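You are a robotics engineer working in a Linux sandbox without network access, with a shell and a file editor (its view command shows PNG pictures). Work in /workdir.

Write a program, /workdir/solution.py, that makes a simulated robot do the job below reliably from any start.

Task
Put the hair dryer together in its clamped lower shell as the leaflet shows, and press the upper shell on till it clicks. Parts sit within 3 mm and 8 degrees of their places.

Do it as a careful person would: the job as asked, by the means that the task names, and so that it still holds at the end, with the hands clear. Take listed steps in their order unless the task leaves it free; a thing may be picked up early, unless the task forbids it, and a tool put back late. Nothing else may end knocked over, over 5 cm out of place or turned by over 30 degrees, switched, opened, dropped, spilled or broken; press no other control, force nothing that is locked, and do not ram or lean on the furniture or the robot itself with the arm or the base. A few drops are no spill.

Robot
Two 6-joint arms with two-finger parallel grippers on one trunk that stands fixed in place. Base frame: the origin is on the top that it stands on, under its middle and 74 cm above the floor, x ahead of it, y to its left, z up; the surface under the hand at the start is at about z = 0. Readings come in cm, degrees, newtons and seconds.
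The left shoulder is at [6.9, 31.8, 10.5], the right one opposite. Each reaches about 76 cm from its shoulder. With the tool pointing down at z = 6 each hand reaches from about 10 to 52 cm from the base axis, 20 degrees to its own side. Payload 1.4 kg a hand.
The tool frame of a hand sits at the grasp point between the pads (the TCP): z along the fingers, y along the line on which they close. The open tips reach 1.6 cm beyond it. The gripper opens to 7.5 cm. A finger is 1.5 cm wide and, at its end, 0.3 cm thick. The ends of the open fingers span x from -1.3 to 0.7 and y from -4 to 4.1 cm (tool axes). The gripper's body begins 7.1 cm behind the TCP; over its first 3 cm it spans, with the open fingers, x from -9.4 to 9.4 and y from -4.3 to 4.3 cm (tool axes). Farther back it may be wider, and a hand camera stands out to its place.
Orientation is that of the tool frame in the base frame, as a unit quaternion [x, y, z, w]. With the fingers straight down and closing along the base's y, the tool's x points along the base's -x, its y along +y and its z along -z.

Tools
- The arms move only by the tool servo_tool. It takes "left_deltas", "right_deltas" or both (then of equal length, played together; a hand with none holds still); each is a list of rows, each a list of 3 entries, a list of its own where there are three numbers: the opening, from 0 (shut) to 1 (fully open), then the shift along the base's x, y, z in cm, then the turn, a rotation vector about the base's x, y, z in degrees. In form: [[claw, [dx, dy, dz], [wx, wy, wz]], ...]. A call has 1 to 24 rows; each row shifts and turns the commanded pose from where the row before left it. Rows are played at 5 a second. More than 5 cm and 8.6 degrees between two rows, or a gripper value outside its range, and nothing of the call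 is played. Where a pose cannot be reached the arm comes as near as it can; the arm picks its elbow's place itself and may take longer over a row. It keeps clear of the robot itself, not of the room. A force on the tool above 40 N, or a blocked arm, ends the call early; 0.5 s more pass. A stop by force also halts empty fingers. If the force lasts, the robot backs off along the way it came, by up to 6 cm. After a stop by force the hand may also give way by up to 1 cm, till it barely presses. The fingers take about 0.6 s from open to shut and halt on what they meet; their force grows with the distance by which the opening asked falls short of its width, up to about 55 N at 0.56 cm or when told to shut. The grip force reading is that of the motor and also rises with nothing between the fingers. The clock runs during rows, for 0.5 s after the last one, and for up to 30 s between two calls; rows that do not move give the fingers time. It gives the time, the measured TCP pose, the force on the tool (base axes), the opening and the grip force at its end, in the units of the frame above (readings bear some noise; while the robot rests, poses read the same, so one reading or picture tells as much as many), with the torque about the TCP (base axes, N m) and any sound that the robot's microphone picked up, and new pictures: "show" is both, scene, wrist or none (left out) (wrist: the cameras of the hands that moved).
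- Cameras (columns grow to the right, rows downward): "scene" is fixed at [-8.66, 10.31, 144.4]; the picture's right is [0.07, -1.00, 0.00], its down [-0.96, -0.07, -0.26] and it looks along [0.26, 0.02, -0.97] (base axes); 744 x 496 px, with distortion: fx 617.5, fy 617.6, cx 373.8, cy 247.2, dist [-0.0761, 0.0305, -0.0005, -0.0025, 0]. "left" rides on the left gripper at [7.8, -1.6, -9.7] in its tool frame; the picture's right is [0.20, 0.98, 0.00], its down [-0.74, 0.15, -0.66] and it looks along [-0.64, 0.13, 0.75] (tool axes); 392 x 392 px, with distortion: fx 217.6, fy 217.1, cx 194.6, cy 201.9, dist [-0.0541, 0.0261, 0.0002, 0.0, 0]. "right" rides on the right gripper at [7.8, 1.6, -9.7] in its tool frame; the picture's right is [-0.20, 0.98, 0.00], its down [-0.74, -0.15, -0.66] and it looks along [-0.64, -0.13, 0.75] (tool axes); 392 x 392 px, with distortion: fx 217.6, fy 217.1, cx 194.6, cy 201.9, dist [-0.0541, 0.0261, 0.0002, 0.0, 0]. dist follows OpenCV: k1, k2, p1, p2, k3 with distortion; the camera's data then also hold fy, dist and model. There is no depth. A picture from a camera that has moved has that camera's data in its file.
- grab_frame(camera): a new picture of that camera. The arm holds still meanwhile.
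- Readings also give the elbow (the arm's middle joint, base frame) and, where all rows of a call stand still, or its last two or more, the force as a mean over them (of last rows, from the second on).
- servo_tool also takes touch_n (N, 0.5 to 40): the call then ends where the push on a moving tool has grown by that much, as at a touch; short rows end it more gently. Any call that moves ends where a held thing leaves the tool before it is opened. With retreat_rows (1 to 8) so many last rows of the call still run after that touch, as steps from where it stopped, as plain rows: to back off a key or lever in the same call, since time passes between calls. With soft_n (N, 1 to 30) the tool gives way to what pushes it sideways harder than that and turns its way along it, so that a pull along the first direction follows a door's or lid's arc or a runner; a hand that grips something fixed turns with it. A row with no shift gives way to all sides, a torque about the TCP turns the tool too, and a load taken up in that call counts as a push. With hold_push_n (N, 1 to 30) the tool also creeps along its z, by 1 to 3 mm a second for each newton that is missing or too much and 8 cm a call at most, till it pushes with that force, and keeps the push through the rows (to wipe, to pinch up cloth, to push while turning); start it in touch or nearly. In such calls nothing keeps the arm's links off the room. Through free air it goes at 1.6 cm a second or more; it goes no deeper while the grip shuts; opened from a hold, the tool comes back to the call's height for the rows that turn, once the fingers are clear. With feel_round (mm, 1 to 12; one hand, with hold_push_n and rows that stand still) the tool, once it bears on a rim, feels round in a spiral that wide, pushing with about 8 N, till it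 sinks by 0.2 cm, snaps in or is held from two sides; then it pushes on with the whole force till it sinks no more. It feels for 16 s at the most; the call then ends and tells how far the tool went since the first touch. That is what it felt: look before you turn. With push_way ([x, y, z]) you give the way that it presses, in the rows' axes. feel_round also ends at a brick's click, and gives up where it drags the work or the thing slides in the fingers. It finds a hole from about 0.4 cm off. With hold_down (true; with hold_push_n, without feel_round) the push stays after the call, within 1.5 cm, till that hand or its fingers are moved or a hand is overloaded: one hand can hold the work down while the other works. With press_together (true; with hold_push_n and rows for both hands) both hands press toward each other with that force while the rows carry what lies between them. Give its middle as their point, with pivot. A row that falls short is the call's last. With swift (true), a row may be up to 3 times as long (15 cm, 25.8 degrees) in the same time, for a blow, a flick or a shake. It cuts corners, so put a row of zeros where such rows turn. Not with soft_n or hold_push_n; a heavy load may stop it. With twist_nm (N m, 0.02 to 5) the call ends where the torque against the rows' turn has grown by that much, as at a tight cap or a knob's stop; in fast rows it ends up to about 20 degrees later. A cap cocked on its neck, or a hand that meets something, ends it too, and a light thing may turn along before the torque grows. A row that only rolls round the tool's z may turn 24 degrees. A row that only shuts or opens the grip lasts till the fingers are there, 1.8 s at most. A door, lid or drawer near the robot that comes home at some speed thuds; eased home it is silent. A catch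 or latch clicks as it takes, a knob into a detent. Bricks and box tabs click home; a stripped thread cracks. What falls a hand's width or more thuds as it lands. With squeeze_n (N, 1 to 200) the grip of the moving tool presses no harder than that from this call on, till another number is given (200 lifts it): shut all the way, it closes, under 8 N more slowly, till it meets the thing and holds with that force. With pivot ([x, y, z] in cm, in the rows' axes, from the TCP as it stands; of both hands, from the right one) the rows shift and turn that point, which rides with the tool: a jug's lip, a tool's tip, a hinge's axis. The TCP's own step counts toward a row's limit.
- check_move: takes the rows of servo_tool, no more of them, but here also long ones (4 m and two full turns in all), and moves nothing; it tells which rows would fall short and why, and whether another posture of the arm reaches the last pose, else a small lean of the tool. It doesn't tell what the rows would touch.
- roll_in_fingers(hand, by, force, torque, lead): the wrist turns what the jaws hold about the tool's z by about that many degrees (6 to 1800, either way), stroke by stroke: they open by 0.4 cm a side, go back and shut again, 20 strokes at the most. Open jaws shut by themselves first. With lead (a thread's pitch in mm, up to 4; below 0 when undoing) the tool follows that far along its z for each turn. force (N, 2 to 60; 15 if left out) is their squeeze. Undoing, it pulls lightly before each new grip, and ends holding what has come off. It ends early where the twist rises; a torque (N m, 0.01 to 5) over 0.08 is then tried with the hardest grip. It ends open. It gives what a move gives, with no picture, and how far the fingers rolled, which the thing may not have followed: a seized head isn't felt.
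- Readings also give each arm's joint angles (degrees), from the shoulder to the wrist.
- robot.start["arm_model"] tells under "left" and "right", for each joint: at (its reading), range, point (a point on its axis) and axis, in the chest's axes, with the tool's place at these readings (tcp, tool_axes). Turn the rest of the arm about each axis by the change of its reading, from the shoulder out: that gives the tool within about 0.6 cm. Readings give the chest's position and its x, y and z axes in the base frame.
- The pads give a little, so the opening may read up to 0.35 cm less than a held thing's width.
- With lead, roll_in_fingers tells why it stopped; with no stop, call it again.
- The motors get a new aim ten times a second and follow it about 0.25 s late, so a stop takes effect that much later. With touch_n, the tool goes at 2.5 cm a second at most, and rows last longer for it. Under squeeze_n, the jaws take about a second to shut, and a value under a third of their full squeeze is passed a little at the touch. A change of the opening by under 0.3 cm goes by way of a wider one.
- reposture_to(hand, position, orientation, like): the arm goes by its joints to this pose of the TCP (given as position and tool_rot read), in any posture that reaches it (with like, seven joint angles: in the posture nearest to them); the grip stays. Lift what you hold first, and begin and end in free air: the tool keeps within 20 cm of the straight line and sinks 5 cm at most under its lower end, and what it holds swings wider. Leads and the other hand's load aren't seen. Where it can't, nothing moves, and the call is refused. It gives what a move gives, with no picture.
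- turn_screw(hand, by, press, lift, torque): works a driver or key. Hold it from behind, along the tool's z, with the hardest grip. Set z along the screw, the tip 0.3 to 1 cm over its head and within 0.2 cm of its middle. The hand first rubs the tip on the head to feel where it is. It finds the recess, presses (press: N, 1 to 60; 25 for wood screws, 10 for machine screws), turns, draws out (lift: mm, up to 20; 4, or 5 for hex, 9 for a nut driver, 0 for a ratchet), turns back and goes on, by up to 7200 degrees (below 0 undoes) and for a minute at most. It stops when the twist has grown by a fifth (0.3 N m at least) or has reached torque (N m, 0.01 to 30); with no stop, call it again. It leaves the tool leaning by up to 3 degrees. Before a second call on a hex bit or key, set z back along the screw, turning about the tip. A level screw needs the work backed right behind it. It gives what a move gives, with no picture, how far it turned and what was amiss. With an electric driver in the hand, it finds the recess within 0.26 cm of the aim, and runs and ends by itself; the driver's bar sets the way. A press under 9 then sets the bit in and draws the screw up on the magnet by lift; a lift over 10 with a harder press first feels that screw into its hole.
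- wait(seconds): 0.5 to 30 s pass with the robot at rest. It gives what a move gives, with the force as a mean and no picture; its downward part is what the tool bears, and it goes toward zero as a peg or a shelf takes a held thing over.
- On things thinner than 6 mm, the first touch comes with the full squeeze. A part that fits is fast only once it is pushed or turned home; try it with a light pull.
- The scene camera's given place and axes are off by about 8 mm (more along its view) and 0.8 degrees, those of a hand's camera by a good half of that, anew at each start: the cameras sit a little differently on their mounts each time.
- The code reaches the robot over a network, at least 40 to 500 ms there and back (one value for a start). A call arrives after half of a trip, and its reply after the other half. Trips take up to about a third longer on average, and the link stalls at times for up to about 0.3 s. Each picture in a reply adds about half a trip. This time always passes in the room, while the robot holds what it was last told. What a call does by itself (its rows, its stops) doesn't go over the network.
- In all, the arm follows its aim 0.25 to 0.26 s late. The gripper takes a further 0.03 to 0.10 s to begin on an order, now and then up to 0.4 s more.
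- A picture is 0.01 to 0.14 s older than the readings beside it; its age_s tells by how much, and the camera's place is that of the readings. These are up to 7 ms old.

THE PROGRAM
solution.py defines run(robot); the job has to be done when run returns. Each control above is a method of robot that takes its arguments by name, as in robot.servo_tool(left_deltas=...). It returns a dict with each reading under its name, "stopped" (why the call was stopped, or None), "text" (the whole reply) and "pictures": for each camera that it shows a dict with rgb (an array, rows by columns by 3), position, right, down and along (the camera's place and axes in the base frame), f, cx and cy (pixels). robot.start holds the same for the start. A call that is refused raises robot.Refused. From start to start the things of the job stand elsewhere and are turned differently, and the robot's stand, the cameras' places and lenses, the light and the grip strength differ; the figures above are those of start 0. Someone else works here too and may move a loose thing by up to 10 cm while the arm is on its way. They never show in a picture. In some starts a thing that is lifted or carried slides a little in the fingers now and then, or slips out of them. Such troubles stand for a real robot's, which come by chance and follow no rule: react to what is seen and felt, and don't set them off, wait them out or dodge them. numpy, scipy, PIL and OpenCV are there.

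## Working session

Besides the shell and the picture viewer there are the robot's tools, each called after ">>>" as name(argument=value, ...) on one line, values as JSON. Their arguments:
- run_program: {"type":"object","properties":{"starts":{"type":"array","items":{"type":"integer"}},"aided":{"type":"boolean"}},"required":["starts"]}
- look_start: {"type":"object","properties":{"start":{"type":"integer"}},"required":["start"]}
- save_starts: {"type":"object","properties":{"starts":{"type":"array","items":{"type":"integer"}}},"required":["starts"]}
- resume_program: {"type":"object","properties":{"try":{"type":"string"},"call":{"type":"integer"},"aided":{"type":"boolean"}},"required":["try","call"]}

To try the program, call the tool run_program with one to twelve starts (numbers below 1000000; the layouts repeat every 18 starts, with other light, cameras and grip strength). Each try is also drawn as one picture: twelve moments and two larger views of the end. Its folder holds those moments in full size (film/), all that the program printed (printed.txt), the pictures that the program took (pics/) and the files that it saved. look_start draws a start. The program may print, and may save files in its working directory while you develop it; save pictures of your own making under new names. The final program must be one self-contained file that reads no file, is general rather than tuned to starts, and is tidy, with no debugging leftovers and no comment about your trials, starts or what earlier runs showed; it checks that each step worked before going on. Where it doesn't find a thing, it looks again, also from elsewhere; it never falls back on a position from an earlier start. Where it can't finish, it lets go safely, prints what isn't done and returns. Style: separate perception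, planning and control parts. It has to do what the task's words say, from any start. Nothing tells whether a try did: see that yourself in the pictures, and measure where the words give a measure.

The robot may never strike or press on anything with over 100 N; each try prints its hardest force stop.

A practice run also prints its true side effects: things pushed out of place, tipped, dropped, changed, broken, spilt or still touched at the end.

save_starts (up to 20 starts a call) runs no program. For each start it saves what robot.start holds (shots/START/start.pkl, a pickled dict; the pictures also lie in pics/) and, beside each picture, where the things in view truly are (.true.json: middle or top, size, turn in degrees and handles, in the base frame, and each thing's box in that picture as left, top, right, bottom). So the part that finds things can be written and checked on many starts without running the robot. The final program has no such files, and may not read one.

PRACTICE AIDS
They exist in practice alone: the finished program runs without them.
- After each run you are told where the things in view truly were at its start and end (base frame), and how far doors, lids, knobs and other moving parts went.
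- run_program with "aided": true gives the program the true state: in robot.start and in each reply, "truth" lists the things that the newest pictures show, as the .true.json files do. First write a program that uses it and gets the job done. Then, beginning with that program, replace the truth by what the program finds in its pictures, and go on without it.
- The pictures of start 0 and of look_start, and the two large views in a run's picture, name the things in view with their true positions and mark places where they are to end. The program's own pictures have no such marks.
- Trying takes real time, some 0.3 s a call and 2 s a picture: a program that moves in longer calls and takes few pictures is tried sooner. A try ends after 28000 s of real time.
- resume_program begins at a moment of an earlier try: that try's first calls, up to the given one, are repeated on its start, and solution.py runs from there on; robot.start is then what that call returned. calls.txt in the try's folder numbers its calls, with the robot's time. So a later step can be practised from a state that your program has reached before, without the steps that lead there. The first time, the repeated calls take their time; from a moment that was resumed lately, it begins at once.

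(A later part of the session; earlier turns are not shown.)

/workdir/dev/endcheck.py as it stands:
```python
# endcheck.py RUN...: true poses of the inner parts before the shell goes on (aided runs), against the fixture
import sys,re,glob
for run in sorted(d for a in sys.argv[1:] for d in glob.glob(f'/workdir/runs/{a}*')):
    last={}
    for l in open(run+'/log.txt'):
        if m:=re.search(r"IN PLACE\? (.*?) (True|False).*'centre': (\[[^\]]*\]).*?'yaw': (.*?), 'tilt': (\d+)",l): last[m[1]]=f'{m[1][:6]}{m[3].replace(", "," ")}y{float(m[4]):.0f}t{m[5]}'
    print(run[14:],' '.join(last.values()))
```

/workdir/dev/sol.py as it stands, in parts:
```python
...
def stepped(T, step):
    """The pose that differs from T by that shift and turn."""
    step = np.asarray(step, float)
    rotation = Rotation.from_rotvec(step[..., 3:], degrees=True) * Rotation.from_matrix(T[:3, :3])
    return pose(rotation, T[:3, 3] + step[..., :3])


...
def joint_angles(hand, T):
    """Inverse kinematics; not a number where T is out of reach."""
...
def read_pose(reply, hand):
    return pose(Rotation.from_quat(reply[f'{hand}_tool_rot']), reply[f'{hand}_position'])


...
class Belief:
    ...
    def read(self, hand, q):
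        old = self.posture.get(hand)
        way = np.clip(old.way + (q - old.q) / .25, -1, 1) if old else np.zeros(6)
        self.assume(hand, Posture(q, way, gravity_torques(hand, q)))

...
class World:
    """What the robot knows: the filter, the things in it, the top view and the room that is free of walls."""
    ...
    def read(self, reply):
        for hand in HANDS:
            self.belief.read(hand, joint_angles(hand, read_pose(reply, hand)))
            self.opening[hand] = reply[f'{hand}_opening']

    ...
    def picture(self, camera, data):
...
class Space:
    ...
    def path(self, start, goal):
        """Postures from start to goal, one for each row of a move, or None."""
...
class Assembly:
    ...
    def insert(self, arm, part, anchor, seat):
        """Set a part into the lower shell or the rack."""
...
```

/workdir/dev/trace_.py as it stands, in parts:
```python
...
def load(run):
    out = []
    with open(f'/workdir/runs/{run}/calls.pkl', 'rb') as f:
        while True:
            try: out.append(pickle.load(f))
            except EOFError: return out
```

```bash
cd /workdir; echo == 60; grep -E "ROUTE cord|SETBACK|recognise cord|SURVEY|PICK right cord|PUT_DOWN right cord" runs/027_start60/log.txt | cut -c1-170 | tail -40; python - <<'E'
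import sys; sys.path.insert(0,'dev')
import trace_, sol as S, numpy as np
C=trace_.load('027_start60')
for n,(name,kw,r) in enumerate(C):
    if 'out of reach' in r.get('text',''):
        print(n,len(kw.get('right_deltas',[])),r['right_position'],r['right_opening'],S.joint_angles('right',S.read_pose(r,'right')).round(),[l for l in r['text'].splitlines() if 'out of reach' in l][0][:300])
E
```

```text
== 60
[525] recognise cord sleeve [521, 523, 525] q1.11 at [ 16.05 -28.8    1.19] y-163 err [ 0.25  0.2  -0.01] y-0 (t0) 1s
[529] recognise cord sleeve [521, 523, 525, 529] q1.04 at [ 15.1  -29.46   1.19] y-163 err [-0.7  -0.46 -0.01] y0 (t0) 1s
[532] recognise cord sleeve [532] q1.03 at [ 16.22 -28.68   1.18] y-163 err [ 0.42  0.32 -0.02] y0 (t0) 1s
[534] recognise cord sleeve [534] q1.15 at [ 15.94 -29.22   1.18] y-162 err [ 0.14 -0.22 -0.02] y1 (t0) 0s
[536] recognise cord sleeve [534, 536] q1.15 at [ 15.94 -29.23   1.18] y-162 err [ 0.14 -0.23 -0.02] y1 (t0) 1s
[538] recognise cord sleeve [534, 536, 538] q1.11 at [ 16.23 -28.97   1.16] y-163 err [ 0.43  0.03 -0.04] y0 (t0) 1s
[540] recognise cord sleeve [534, 536, 538, 540] q1.07 at [ 16.3  -29.03   1.18] y-162 err [ 0.5  -0.03 -0.02] y1 (t0) 1s
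[540] SURVEY t None
[556] recognise cord sleeve [543, 545, 547, 550, 552, 554, 556] q1.01 at [ 16.34 -28.7    1.18] y-163 err [ 0.54  0.3  -0.02] y0 (t0) 1s
[558] recognise cord sleeve [558] q0.00  1s
[560] recognise cord sleeve [558, 560] q1.10 at [ 16.38 -29.     1.18] y-162 err [ 0.58  0.   -0.02] y1 (t0) 1s
[562] recognise cord sleeve [558, 560, 562] q1.08 at [ 16.23 -29.06   1.17] y-162 err [ 0.43 -0.06 -0.03] y1 (t0) 1s
[562] ROUTE cord sleeve right lean40 w2.2 to [25.  0.] > left lean0 w2.2 to [24. 20.] 4.2 (1s)
[562] PICK right cord sleeve   t None
[563] SETBACK the right hand fell short
[567] recognise cord sleeve [567] q0.00  8s
[569] recognise cord sleeve [567, 569] q1.03 at [ 16.07 -28.96   1.18] y-162 err [ 0.27  0.04 -0.02] y1 (t0) 1s
[569] ROUTE cord sleeve right lean40 w2.2 to [25.  0.] > left lean0 w2.2 to [24. 20.] 5.7 (1s)
[569] PICK right cord sleeve   t None
[570] SETBACK the right hand fell short
[574] recognise cord sleeve [574] q1.09 at [ 16.26 -29.08   1.18] y-162 err [ 0.46 -0.08 -0.02] y1 (t0) 0s
[576] recognise cord sleeve [574, 576] q1.08 at [ 16.27 -29.01   1.19] y-162 err [ 0.47 -0.01 -0.01] y1 (t0) 1s
[576] ROUTE cord sleeve right lean40 w2.2 to [25.  0.] > left lean0 w2.2 to [24. 20.] 7.2 (2s)
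[576] PICK right cord sleeve   t None
[577] SETBACK the right hand fell short
[581] recognise cord sleeve [581] q1.06 at [ 16.16 -29.05   1.18] y-162 err [ 0.36 -0.05 -0.02] y1 (t0) 0s
[583] recognise cord sleeve [581, 583] q1.04 at [ 16.08 -28.98   1.2 ] y-162 err [0.28 0.02 0.  ] y1 (t0) 1s
[583] ROUTE cord sleeve right lean40 w2.2 to [25.  0.] > left lean0 w2.2 to [24. 20.] 8.7 (2s)
[583] PICK right cord sleeve   t None
[584] SETBACK the right hand fell short
[588] recognise cord sleeve [588] q1.11 at [ 16.11 -29.05   1.19] y-162 err [ 0.31 -0.05 -0.01] y1 (t0) 0s
[591] recognise cord sleeve [588, 591] q1.10 at [ 16.19 -29.08   1.17] y-162 err [ 0.39 -0.08 -0.03] y1 (t0) 1s
[591] ROUTE cord sleeve right lean40 w2.2 to [25.  0.] > left lean0 w2.2 to [24. 20.] 10.2 (2s)
[591] PICK right cord sleeve   t None
[592] SETBACK the right hand fell short
[596] recognise cord sleeve [596] q1.05 at [ 16.17 -29.03   1.19] y-162 err [ 0.37 -0.03 -0.01] y1 (t0) 0s
[598] recognise cord sleeve [596, 598] q1.07 at [ 16.2  -29.01   1.18] y-162 err [ 0.4  -0.01 -0.02] y1 (t0) 1s
[598] ROUTE cord sleeve right lean40 w2.2 to [25.  0.] > left lean0 w2.2 to [24. 20.] 12.4 (2s)
[598] PICK right cord sleeve   t None
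[599] SETBACK the right hand fell short
563 15 [16.81, -29.17, 11.11] 4.37 [11. -5. 31. -2. -2. 11.] right hand out of reach, approached as far as the arm can: row 10 (row 10: joint 4 at its end (1 is at the shoulder); short by 0.3 cm and 4.0 degrees)
570 18 [17.2, -28.57, 11.32] 4.39 [11. -5. 30. -3. -1.  6.] right hand out of reach, approached as far as the arm can: row 13 (row 13: joint 4 at its end (1 is at the shoulder); short by 0.5 cm and 2.0 degrees)
577 13 [17.13, -28.77, 11.12] 4.34 [10. -4. 30. -3. -1.  7.] right hand out of reach, approached as far as the arm can: row 8 (row 8: joint 4 at its end (1 is at the shoulder); short by 0.5 cm and 2.0 degrees)
584 16 [17.29, -28.68, 10.69] 4.39 [11. -1. 30. -3. -1.  7.] right hand out of reach, approached as far as the arm can: row 12 (row 12: joint 4 at its end (1 is at the shoulder); short by 0.7 cm and 2.0 degrees)
592 23 [17.38, -29.01, 11.26] 4.41 [10. -4. 30. -3. -2.  7.] right hand out of reach, approached as far as the arm can: row 18 (row 18: joint 4 at its end (1 is at the shoulder); short by 0.7 cm and 2.0 degrees)
599 17 [16.73, -28.81, 10.95] 4.4 [10. -4. 31. -3. -0.  8.] right hand out of reach, approached as far as the arm can: row 12 (row 12: joint 4 at its end (1 is at the shoulder); short by 0.3 cm and 1.0 degrees)
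```

```bash
cd /workdir; echo == 34; grep -E "ROUTE cord|SETBACK|recognise cord|SURVEY" runs/027_start34/log.txt | cut -c1-150 | head -70;  echo == 52; grep -E "ROUTE cord|SETBACK|(recognise|track [0-9]+) cord" runs/027_start52/log.txt | cut -c1-170 | head -24; python dev/endcheck.py 027
```

```text
== 34
[3] SURVEY t None
[17] recognise cord sleeve [17, 14, 12, 9, 7, 5, 3] q1.08 at [ 14.01 -33.73   1.18] y-97 err [-1.09  0.57 -0.02] y-1 (t0) 1s
[433] recognise cord sleeve [433] q0.00  3s
[435] recognise cord sleeve [433, 435] q0.00  14s
[438] recognise cord sleeve [438] q0.61 at [ -3.07 -26.46   1.18] y94 err [-18.17   7.84  -0.02] y10 (t0) 4s
[441] recognise cord sleeve [441] q0.00  3s
[444] recognise cord sleeve [441, 444] q0.00  3s
[444] SURVEY t None
[461] recognise cord sleeve [447, 450, 452, 455, 457, 459, 461] q0.82 at [-6.07 41.47  1.02] y-59 err [-21.17  75.77  -0.18] y37 (t0) 5s
[464] recognise cord sleeve [464] q0.00  2s
[466] recognise cord sleeve [464, 466] q0.00  4s
[466] SETBACK the cord sleeve was not found
[471] recognise cord sleeve [471] q0.61 at [ -3.04 -26.74   1.18] y94 err [-18.14   7.56  -0.02] y10 (t0) 3s
[471] SURVEY t None
[486] recognise cord sleeve [473, 475, 477, 480, 482, 484, 486] q0.74 at [-6.34 41.33  1.12] y-79 err [-21.44  75.63  -0.08] y17 (t0) 5s
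[488] recognise cord sleeve [488] q0.00  1s
[490] recognise cord sleeve [488, 490] q0.00  2s
[490] SETBACK the cord sleeve was not found
[495] recognise cord sleeve [495] q0.63 at [ -3.04 -26.78   1.18] y94 err [-18.14   7.52  -0.02] y10 (t0) 3s
[498] recognise cord sleeve [498] q0.66 at [  1.71 -22.52   1.18] y-85 err [-13.39  11.78  -0.02] y11 (t0) 3s
[503] recognise cord sleeve [498, 503] q0.00  3s
[503] SURVEY t None
[522] recognise cord sleeve [506, 508, 511, 515, 518, 520, 522] q1.00 at [ 13.53 -34.34   1.18] y-98 err [-1.57 -0.04 -0.02] y-2 (t0) 1s
[524] recognise cord sleeve [524] q1.00 at [ 13.78 -34.29   1.18] y-97 err [-1.32  0.01 -0.02] y-1 (t0) 0s
[526] recognise cord sleeve [524, 526] q1.00 at [ 13.78 -34.29   1.18] y-97 err [-1.32  0.01 -0.02] y-1 (t0) 1s
[530] recognise cord sleeve [524, 526, 530] q1.04 at [ 13.8  -34.28   1.11] y-97 err [-1.3   0.02 -0.09] y-1 (t0) 1s
[534] recognise cord sleeve [524, 526, 530, 534] q1.03 at [ 13.79 -34.29   1.18] y-97 err [-1.31  0.01 -0.02] y-1 (t0) 1s
[534] SETBACK the cord sleeve was not found
[538] recognise cord sleeve [538] q0.81 at [65.92 48.81  1.18] y5 err [50.82 83.11 -0.02] y-79 (t0) 3s
[540] recognise cord sleeve [540] q0.00  5s
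[543] recognise cord sleeve [540, 543] q0.00  5s
[543] SURVEY t None
[562] recognise cord sleeve [546, 548, 550, 554, 556, 559, 562] q0.62 at [ -3.06 -26.79   1.18] y95 err [-18.16   7.51  -0.02] y11 (t0) 4s
[565] recognise cord sleeve [565] q0.00  3s
[568] recognise cord sleeve [565, 568] q0.75 at [  2.13 -37.34   1.18] y-106 err [-12.97  -3.04  -0.02] y-10 (t0) 3s
[570] recognise cord sleeve [565, 568, 570] q1.02 at [ 13.06 -34.63   1.19] y-97 err [-2.04 -0.33 -0.01] y-1 (t0) 1s
[574] recognise cord sleeve [565, 568, 570, 574] q1.07 at [ 13.11 -34.49   1.19] y-97 err [-1.99 -0.19 -0.01] y-1 (t0) 1s
[574] SETBACK the cord sleeve was not found
[578] recognise cord sleeve [578] q0.77 at [66.22 49.04  1.18] y4 err [51.12 83.34 -0.02] y-80 (t0) 3s
[580] recognise cord sleeve [580] q0.00  4s
[584] recognise cord sleeve [580, 584] q0.00  4s
[584] SURVEY t None
[601] recognise cord sleeve [587, 590, 592, 595, 597, 599, 601] q1.07 at [ 13.79 -34.54   1.17] y-97 err [-1.31 -0.24 -0.03] y-1 (t0) 1s
[603] recognise cord sleeve [603] q0.00  3s
[606] recognise cord sleeve [603, 606] q1.12 at [ 13.6  -34.33   1.18] y-98 err [-1.5  -0.03 -0.02] y-2 (t0) 0s
[606] ROUTE cord sleeve NONE
[606] ROUTE cord sleeve right lean40 w4.6 to [20. -5.] > left lean0 w2.2 to [19. 14.] 12.9 (3s)
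[623] ROUTE cord sleeve right lean40 w4.6 to [20. -5.] > left lean0 w2.2 to [19. 14.] 2.9 (0s)
[643] ROUTE cord sleeve left lean0 w2.2 to [19. 14.] 0.1 (0s)
[663] ROUTE cord sleeve left lean2 w2.2 to [19. 14.] 0.1 (0s)
== 52
[17] recognise cord sleeve [17, 14, 12, 9, 7, 5, 3] q1.06 at [ 14.95 -33.76   1.18] y-96 err [-0.15  0.54 -0.02] y0 (t0) 1s
[233]   track 233 cord sleeve q1.08 c0.90 e0.87 n37 d[-0.19  0.04  0.01 -0.04 -0.03 -0.69] at [ 14.07 -34.12   1.18] y-97 err [-1.03  0.18 -0.02] y-1 (t0)
[317]   track 317 cord sleeve q1.15 c0.97 e0.93 n40 d[-0.19 -0.09 -0.07  0.02  0.3  -0.29] at [ 13.7  -34.21   1.18] y-97 err [-1.4   0.09 -0.02] y-1 (t0)
[399] recognise cord sleeve [399] q1.05 at [ 13.44 -34.2    1.19] y-97 err [-1.66  0.1  -0.01] y-1 (t0) 1s
[403]   track 403 cord sleeve q1.11 c0.93 e0.89 n41 d[ 0.34 -0.34  0.72 -0.65 -0.13  0.06] at [ 13.54 -34.28   1.25] y-97 err [-1.56  0.02  0.05] y-1 (t0)
[403] recognise cord sleeve [399, 403] q1.09 at [ 13.54 -34.28   1.25] y-97 err [-1.56  0.02  0.05] y-1 (t0) 1s
[406]   track 403 cord sleeve q1.16 c0.93 e0.97 n41 d[-0.03 -0.17  0.09  0.05  0.24 -0.46] at [ 13.62 -34.53   1.21] y-97 err [-1.48 -0.23  0.01] y-1 (t0)
[406] recognise cord sleeve [399, 403, 406] q1.13 at [ 13.62 -34.53   1.21] y-97 err [-1.48 -0.23  0.01] y-1 (t0) 1s
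[406] ROUTE cord sleeve NONE
[406] ROUTE cord sleeve right lean40 w4.6 to [20. -5.] > left lean0 w2.2 to [19. 14.] 12.2 (3s)
[412]   track 412 cord sleeve FAIL at [ 13.62 -34.53   1.21] y-97 err [-1.48 -0.23  0.01] y-1 (t0) ev1.2
[412] SETBACK the cord sleeve is not where it was
[418] recognise cord sleeve [418] q0.00  2s
[421] recognise cord sleeve [418, 421] q1.12 at [ 13.26 -34.55   1.18] y-96 err [-1.84 -0.25 -0.02] y-0 (t0) 1s
[421] ROUTE cord sleeve NONE
[421] ROUTE cord sleeve right lean40 w4.6 to [20. -5.] > left lean0 w2.2 to [19. 14.] 16.3 (3s)
[426]   track 426 cord sleeve FAIL at [ 13.26 -34.55   1.18] y-96 err [-1.84 -0.25 -0.02] y-0 (t0) ev2.3
[426] SETBACK the cord sleeve is not where it was
[430] recognise cord sleeve [430] q1.10 at [ 13.72 -34.4    1.18] y-97 err [-1.38 -0.1  -0.02] y-1 (t0) 0s
[434] recognise cord sleeve [430, 434] q1.10 at [ 13.72 -34.4    1.18] y-97 err [-1.38 -0.1  -0.02] y-1 (t0) 1s
[434] ROUTE cord sleeve NONE
[434] ROUTE cord sleeve right lean40 w4.6 to [20. -5.] > left lean0 w2.2 to [19. 14.] 15.2 (4s)
[439]   track 439 cord sleeve q1.08 c0.95 e0.82 n10 d[ 0.09  0.15  0.   -0.03  0.06 -2.01] at [ 13.83 -34.25   1.18] y-99 err [-1.27  0.05 -0.02] y-3 (t0) ev2.8
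[441]   track 441 cord sleeve q1.04 c0.92 e0.79 n70 d[-0.01 -0.08 -0.02  0.38  0.59  0.88] at [ 13.8  -34.32   1.16] y-98 err [-1.3  -0.02 -0.04] y-2 (t0) ev3.6
027_start34 heater[35.5 22.5 5.2]y-90t1 fan mo[35.5 15.2 5.1]y-90t8 nozzle[35.5 26.3 5.1]y-90t4 lint f[35.5 11.4 5.1]y-90t3 intake[35.5 10.2 5.1]y-90t3 cool-a[29.9 14.4 5.5]y-90t0 heat s[27.6 14.4 5.5]y90t0 speed [25.3 14.4 5.5]y-90t0 capaci[22.8 14.4 5.0]y-89t0 cord s[19.2 14.4 5.2]y-91t0 upper [29.1 18.1 7.3]y-90t0
027_start52 heater[35.5 22.5 5.2]y-90t1 fan mo[35.5 15.2 5.1]y-90t3 nozzle[35.5 26.3 5.1]y-90t4 lint f[35.5 11.4 5.1]y-90t3 intake[35.5 10.0 5.2]y-90t1 cool-a[29.9 14.4 5.5]y-90t0 heat s[27.6 14.4 5.5]y90t0 speed [25.3 14.4 5.5]y-89t0 capaci[22.8 14.4 5.0]y-90t0 cord s[19.2 14.4 5.2]y-90t0 upper [29.1 18.1 7.3]y-90t0
027_start57 heater[40.5 17.5 5.1]y-90t7 fan mo[40.5 10.2 5.1]y-90t4 nozzle[40.5 21.3 5.1]y-90t4 lint f[40.5 6.2 5.2]y-90t2 intake[40.5 5.2 5.1]y-90t4 cool-a[34.9 9.4 5.5]y90t0 heat s[32.6 9.4 5.5]y-90t0 speed [30.3 9.4 5.5]y90t0 capaci[27.8 9.4 5.0]y-90t0 cord s[24.2 9.5 5.2]y-90t0 upper [34.2 13.1 7.3]y-90t0
027_start60 heater[40.5 27.7 5.2]y-90t2 fan mo[40.5 20.1 5.1]y-90t4 nozzle[40.5 31.3 5.1]y-90t4 lint f[40.5 16.2 5.2]y-90t1 intake[40.5 15.0 5.2]y-90t2 cool-a[34.9 19.4 5.5]y-89t0 heat s[32.6 19.4 5.5]y90t0 speed [30.3 19.4 5.5]y-90t0 capaci[27.8 19.4 5.0]y-90t0
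027_start62 heater[40.5 27.5 5.2]y-90t2 fan mo[40.5 20.2 5.1]y-90t5 nozzle[40.5 31.3 5.1]y-90t5 lint f[40.5 16.4 5.1]y-90t3 intake[40.5 15.0 5.2]y-90t2 cool-a[34.9 19.4 5.5]y90t0 heat s[32.6 19.4 5.5]y-91t0 speed [30.3 19.4 5.5]y90t0 capaci[27.8 19.4 5.0]y90t0 cord s[24.2 19.3 5.2]y-91t0 upper [34.1 23.1 7.3]y-90t0
027_start63 heater[32.5 10.5 5.2]y0t2 fan mo[39.8 10.5 5.1]y0t8 nozzle[28.8 10.5 5.1]y1t8 lint f[43.6 10.5 5.1]y0t3 intake[45.0 10.5 5.1]y0t10 cool-a[40.6 4.9 5.5]y0t0 heat s[40.6 2.6 5.5]y1t0 speed [40.6 0.3 5.5]y0t0 capaci[40.6 -2.2 5.0]y179t0 cord s[40.7 -5.7 5.2]y0t0 upper [36.9 4.2 7.2]y0t0
```

```bash
cd /workdir; grep -n -A22 "^class Picture" src/30_vision.py; grep -n -A16 "def cover_with_balls" src/30_vision.py; cat > tmp/m1.py <<'E'
import sys; sys.path.insert(0,'dev')
import sol as S, trace_, numpy as np, cv2
ims=[]
for a in sys.argv[1:]:
    run,ns=a.split(':'); ns=list(map(int,ns.split(','))); C=trace_.load(run); w=S.World(C[0][2])
    for n,(name,kw,r) in enumerate(C[:max(ns)+1]):
        if 'left_position' in r: w.read(r)
        if n in ns:
            for cam,p in r['pictures'].items():
                pic=w.picture(cam,p); im=np.clip((p['rgb']/255.)**.6*255,0,255).astype(np.uint8)
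                m=pic.covered if hasattr(pic,'covered') else pic.mask
                im[m>0]=im[m>0]*[1,.6,.6]; cv2.putText(im,f'{run[4:]} {n} {cam}',(2,385),0,.45,(255,255,0)); ims.append(im)
    del C
ims+=[ims[0]*0]*(-len(ims)%3)
cv2.imwrite('tmp/a.png',np.vstack([np.hstack(ims[k:k+3]) for k in range(0,len(ims),3)])[...,::-1])
E
python - <<'E'
import sys; sys.path.insert(0,'dev')
import trace_, sol as S, numpy as np
C=trace_.load('027_start60')
m=C[0][2]['arm_model']['right']; print([j['range'] for j in (m['joints'] if 'joints' in m else m.values()) if isinstance(j,dict)])
for n,row in ((563,10),(570,13),(599,12)):
    r=C[n][2]; prev=next(C[k][2] for k in range(n-1,0,-1) if 'right_position' in C[k][2]); T=S.read_pose(prev,'right')
    qs=[]
    for c,d,w_ in C[n][1]['right_deltas']: T=S.stepped(T,np.r_[d,w_]); qs.append(S.joint_angles('right',T)[3])
    print(n,np.round(qs,1),r['right_joint angles'],S.joint_angles('right',S.read_pose(r,'right')).round(1))
E
```

```text
73:class Picture:
74-    """A picture, the table's tone in it, and what is known of where it was taken."""
75-
76-    def __init__(self, camera, data, table):
77-        self.camera, self.lens, self.raw, self.table = camera, Lens(data), data['rgb'], table
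78-        self.pose = self.posture = self.gripper = None
79-        self.cover = np.full(self.raw.shape[:2], np.inf, np.float32)
80-
81-    @cached_property
82-    def palette(self):
83-        """The colour of each paint in full light."""
84-        return colour_of(tone_of(PAINT_RGB) - tone_of(PAINT_RGB[PAINT['table']]) + self.table)
85-
86-    @cached_property
87-    def paints(self):
88-        """For each paint, how likely each pixel is to show it, from 0 to 255."""
89-        tones, odds = tone_of(cv2.GaussianBlur(self.raw.astype(np.float32), (0, 0), .6)), []
90-        for mean, spread in np.array(list(TONES.values())):
91-            lit = mean + self.table + np.outer([-.8, 0, .8], [spread[0], 0, 0])
92-            spread = (spread * [.75, 1, 1]).astype(np.float32)
93-            odds.append(sum((1 + np.square((tones - tone) / spread).sum(-1) / 8) ** -5.5 / (3 * spread.prod())
94-                            for tone in tone_of(np.minimum(colour_of(lit), 255)).astype(np.float32)))
95-        return np.tensordot(255 * PAINT_TONES, odds / (np.sum(odds, 0) + .5), 1).astype(np.uint8)
97:    def cover_with_balls(self, centres, radii):
98-        """Note how near the robot is in each pixel."""
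99-        P = apply(inv(self.pose), centres)
100-        for k in np.argsort(-P[:, 2]):
101-            if P[k, 2] > 1.5 * radii[k] and length(P[k, :2]) < 2 * P[k, 2]:
102-                radius = 1.1 * self.lens.focal[0] * radii[k] * length(P[k]) / P[k, 2] ** 2 + 2
103-                cv2.circle(self.cover, self.lens.project(P[k]).astype(int), int(radius), float(P[k, 2]), -1)
104-
105-    def silhouette(self, solids, margin):
106-        """Mask of solids that are given in the camera's frame."""
107-        mask = np.zeros(self.cover.shape, np.uint8)
108-        for vertices, faces, _ in solids:
109-            uv = np.clip(self.lens.project(vertices), -3000, 3000).round().astype(np.int32)
110-            for face in faces[(vertices[faces, 2] > .5).all(1)]:
111-                cv2.fillConvexPoly(mask, uv[face], 1)
112-        return cv2.dilate(mask, np.ones((2 * margin + 1,) * 2, np.uint8)) > 0
113-
[]
563 [-6.7 -6.  -5.4 -4.8 -4.1 -3.5 -2.9 -2.3 -1.6 -1.  -1.4 -2.2 -2.9 -5.3 -5.3] [11.0, -4.7, 0.0, 121.1, 87.6, 91.5, -10.7] [11.1 -4.6 31.1 -2.4 -1.6 10.7]
570 [-3.  -3.1 -3.3 -3.5 -3.7 -3.9 -4.1 -4.3 -4.4 -4.6 -4.8 -2.9 -0.9 -1.3 -2.1 -2.8 -5.2 -5.2] [11.3, -4.5, 0.0, 119.9, 87.5, 91.1, -6.0] [11.3 -4.6 29.9 -2.5 -1.1  6. ]
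599 [-6.7 -6.5 -6.2 -6.  -5.8 -5.5 -5.3 -5.1 -4.9 -4.7 -2.8 -0.9 -1.4 -2.2 -3.  -5.5 -5.5] [9.8, -3.6, 0.0, 120.9, 87.5, 90.3, -7.6] [ 9.9 -3.7 31.  -2.5 -0.3  7.5]
```

```bash
cd /workdir; wc -l src/*; cat src/60_arm*
```

```text
   206 src/10_geometry.py
   372 src/20_shapes.py
   430 src/30_vision.py
   483 src/40_world.py
   382 src/50_planning.py
   170 src/60_arm.py
   427 src/70_job.py
  2470 total

# ======================================================================================================================
# Control: one arm
# ======================================================================================================================

class Setback(Exception):
    """A step did not work out. The job goes on from how things stand."""


class NoWay(Setback):
    """A move could not be planned, so it was not begun."""


def line(start, goal, step):
    """Poses along a straight line, without its start."""
    move = difference(start, goal)
    count = int(max(length(move[:3]) / step, length(move[3:]) / (3 * step))) + 1
    return list(stepped(start, np.outer(np.arange(1, count + 1) / count, move)))


class Arm:
    """Moves a hand to true poses. The bias is what the command needs on top to overcome sag and friction."""
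    BIAS_LIMIT = np.array([1., 1., 1.4, 3., 3., 3.])
    CLOSE = np.array([.01, .01, .03, .08, .08, .08])
    USUAL_LAG = np.array([.9, .9, 1.6, 2.6, 2.6, 2.6])
    TOUCH, FIRM = .7, 1.1    # a hand that lags so far behind its aim has met something, or pushes on it
    STRAIN = 18.             # so has one that feels this force

    def __init__(self, robot, world, hand):
        self.robot, self.world, self.hand = robot, world, hand
        self.command, self.bias = read_pose(robot.start, hand), np.zeros(6)
        self.claw, self.reply, self.clicked = min(world.opening[hand] / FULL_OPENING, 1.), robot.start, False

    @property
    def tool(self):
        return self.world.belief.tool(self.hand)

    @property
    def strained(self):
        return length(self.reply[f'{self.hand}_force']) > self.STRAIN

    def command_at(self, q):
        """The command that takes the joints to q."""
        plain = tool_pose(self.hand, np.clip(self.world.belief.readings_at(self.hand, q), JOINT_LOW - 1, JOINT_HIGH + 1))
        biased = stepped(plain, self.bias)
        return biased if joint_room(joint_angles(self.hand, biased)) > -3 else plain

    def command_for(self, T):
        q = self.world.belief.joints_for(self.hand, T)
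        if joint_room(q) < -4:
            raise Setback(f'the {self.hand} hand cannot reach there')
        return self.command_at(q)

    def resync(self):
        """Take the measured pose for the commanded one, which is not known after a stop."""
        self.command, self.bias = read_pose(self.reply, self.hand), np.zeros(6)

    def send(self, commands, **options):
        """Play commanded poses. Steps that are too long for one row are split."""
        poses = [self.command]
        for command in commands:
            move = difference(poses[-1], command)
            poses += line(poses[-1], command, 2.5) if length(move[:3]) > 4.8 or length(move[3:]) > 8.4 else [command]
        for first in range(0, len(poses) - 1, 24):
            part = np.array(poses[first:first + 25])
            rows = [[self.claw, step[:3].tolist(), step[3:].tolist()] for step in difference(part[:-1], part[1:])]
            self.reply = self.robot.servo_tool(**{f'{self.hand}_deltas': rows}, show='none', **options)
            self.world.read(self.reply)
            self.clicked |= any(word in str(self.reply.get('heard')) for word in ('snap', 'click'))
            self.command = part[-1]
            if self.reply['stopped'] or 'out of reach' in self.reply['text']:
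                self.resync()
                raise Setback(self.reply['stopped'] or f'the {self.hand} hand fell short')

    def set_opening(self, opening, **options):
        self.claw = float(np.clip(opening / FULL_OPENING, 0, 1))
        self.send([self.command] * 2, **options)

    def look(self):
        return self.world.picture(self.hand, self.robot.grab_frame(camera=self.hand)['pictures'][self.hand])

    def travel(self, q, opening=None):
        """Go to a posture by a clear path. An empty hand takes on a new opening on the way."""
        widest = max(self.world.opening[self.hand], opening or 0)
        path = Space(self.world, self.hand, widest).path(self.world.belief.joints(self.hand), q)
        if path is None:
            raise NoWay(f'no clear path for the {self.hand} hand')
        if opening is not None:
            self.claw = min(opening / FULL_OPENING, 1.)
        commands = []
        for posture in path[1:]:
            self.bias *= .8
            commands.append(self.command_at(posture))
        self.send(commands + commands[-1:])
        if (abs(difference(self.command, read_pose(self.reply, self.hand))) > self.USUAL_LAG).any():
            self.send([self.command] * 3)
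            if (abs(difference(self.command, read_pose(self.reply, self.hand))) > self.USUAL_LAG).any():
                self.resync()
                self.send([self.command_at(q)] * 2)

    def glide(self, goal, step=.7):
        """Go to a pose in a straight line."""
        self.send([self.command_for(T) for T in line(self.tool, goal, step)])

    def height_over(self, goal):
        return self.tool[2, 3] - goal[2, 3]

    def correct(self, goal, upward=True):
        """Add to the bias from what is missing to the goal."""
        error = difference(self.tool, goal)
        error -= np.clip(error, -self.CLOSE, self.CLOSE)
        error[2] = error[2] if upward else min(error[2], 0)
        self.bias = np.clip(self.bias + .6 * error, -self.BIAS_LIMIT, self.BIAS_LIMIT)

    def settle(self, goal, sideways, upward=.2, tries=6):
        """Go to a pose and work off the remaining error."""
        self.glide(goal)
        for _ in range(tries):
            error = difference(self.tool, goal)
            if length(error[:2]) < sideways and abs(error[2]) < upward and length(error[3:]) < 1 or self.strained:
                break
            self.correct(goal)
            self.send([self.command_for(goal)])

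    def line_up(self, goal, height, sideways):
        """Come down in short steps to that height over a pose. The joints do not turn back, so friction stays the same."""
        aim = shift(z=self.height_over(goal)) @ goal
        self.send([self.command_for(aim)])
        for _ in range(12):
            error, left = difference(self.tool, goal), self.height_over(goal)
            if left < height + .12 and length(error[:2]) < sideways and length(error[3:]) < .5 or self.strained:
                break
            self.correct(aim, upward=False)
            aim = shift(z=np.clip(height, left - .3, left)) @ goal
            self.send([self.command_for(aim)])

    def lower(self, goal, sideways=.3, lag=TOUCH):
        """Go down in short steps, each once the hand is on the line to a pose, till something holds it up."""
        aim, waited = self.height_over(goal), 0
        while aim > -2.5 and self.height_over(goal) - aim < lag and not self.strained:
            self.correct(shift(z=self.height_over(goal)) @ goal)
            astray = length(difference(self.tool, goal)[:2]) > sideways and self.height_over(goal) > .4
            waited = waited + 1 if astray and waited < 2 else 0
            aim -= 0 if waited else .3
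            self.send([self.command_for(shift(z=aim) @ goal)])

    def straddle(self, goal):
        """Set the open fingers down round a flat thing that barely fits between them. One goes first and nudges it."""
        closing, tip = unit(goal[:3, 1] * [1, 1, 0]), apply(goal, [0, FULL_OPENING / 2, TIP])

        def beside(out, roll):
            return twist(np.r_[tip + out * closing, roll * DEG * np.cross([0, 0, 1], closing)]) @ shift(*-tip) @ goal
        self.line_up(beside(.5, 5), .7, .1)
        self.lower(beside(.5, 5), .1)
        level = shift(z=self.height_over(beside(.5, 5)))
        self.settle(level @ beside(-.4, 5), .08)
        self.glide(level @ beside(-.4, 0), .2)
        self.lower(level @ beside(-.4, 0), .1)

    def wriggle(self, goal, size):
        """Circle round the line to a pose under a light push."""
        centre = self.command_for(shift(z=self.height_over(goal) - .4) @ goal)
        angle = np.arange(23) * .9
        radius = size * np.minimum(np.minimum(angle / 4, 1), (angle[-1] - angle) / 9)
        steps = np.c_[np.cos(angle), np.sin(angle), 0 * angle, 0 * angle, 0 * angle, 3 * np.sin(.6 * angle)]
        self.send(list(stepped(centre, steps * radius[:, None])))

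    def push(self, goal, depth):
        """Aim that far below the present height, on the line down to a pose."""
        self.send(line(self.command, self.command_for(shift(z=self.height_over(goal) - depth) @ goal), .2))
```

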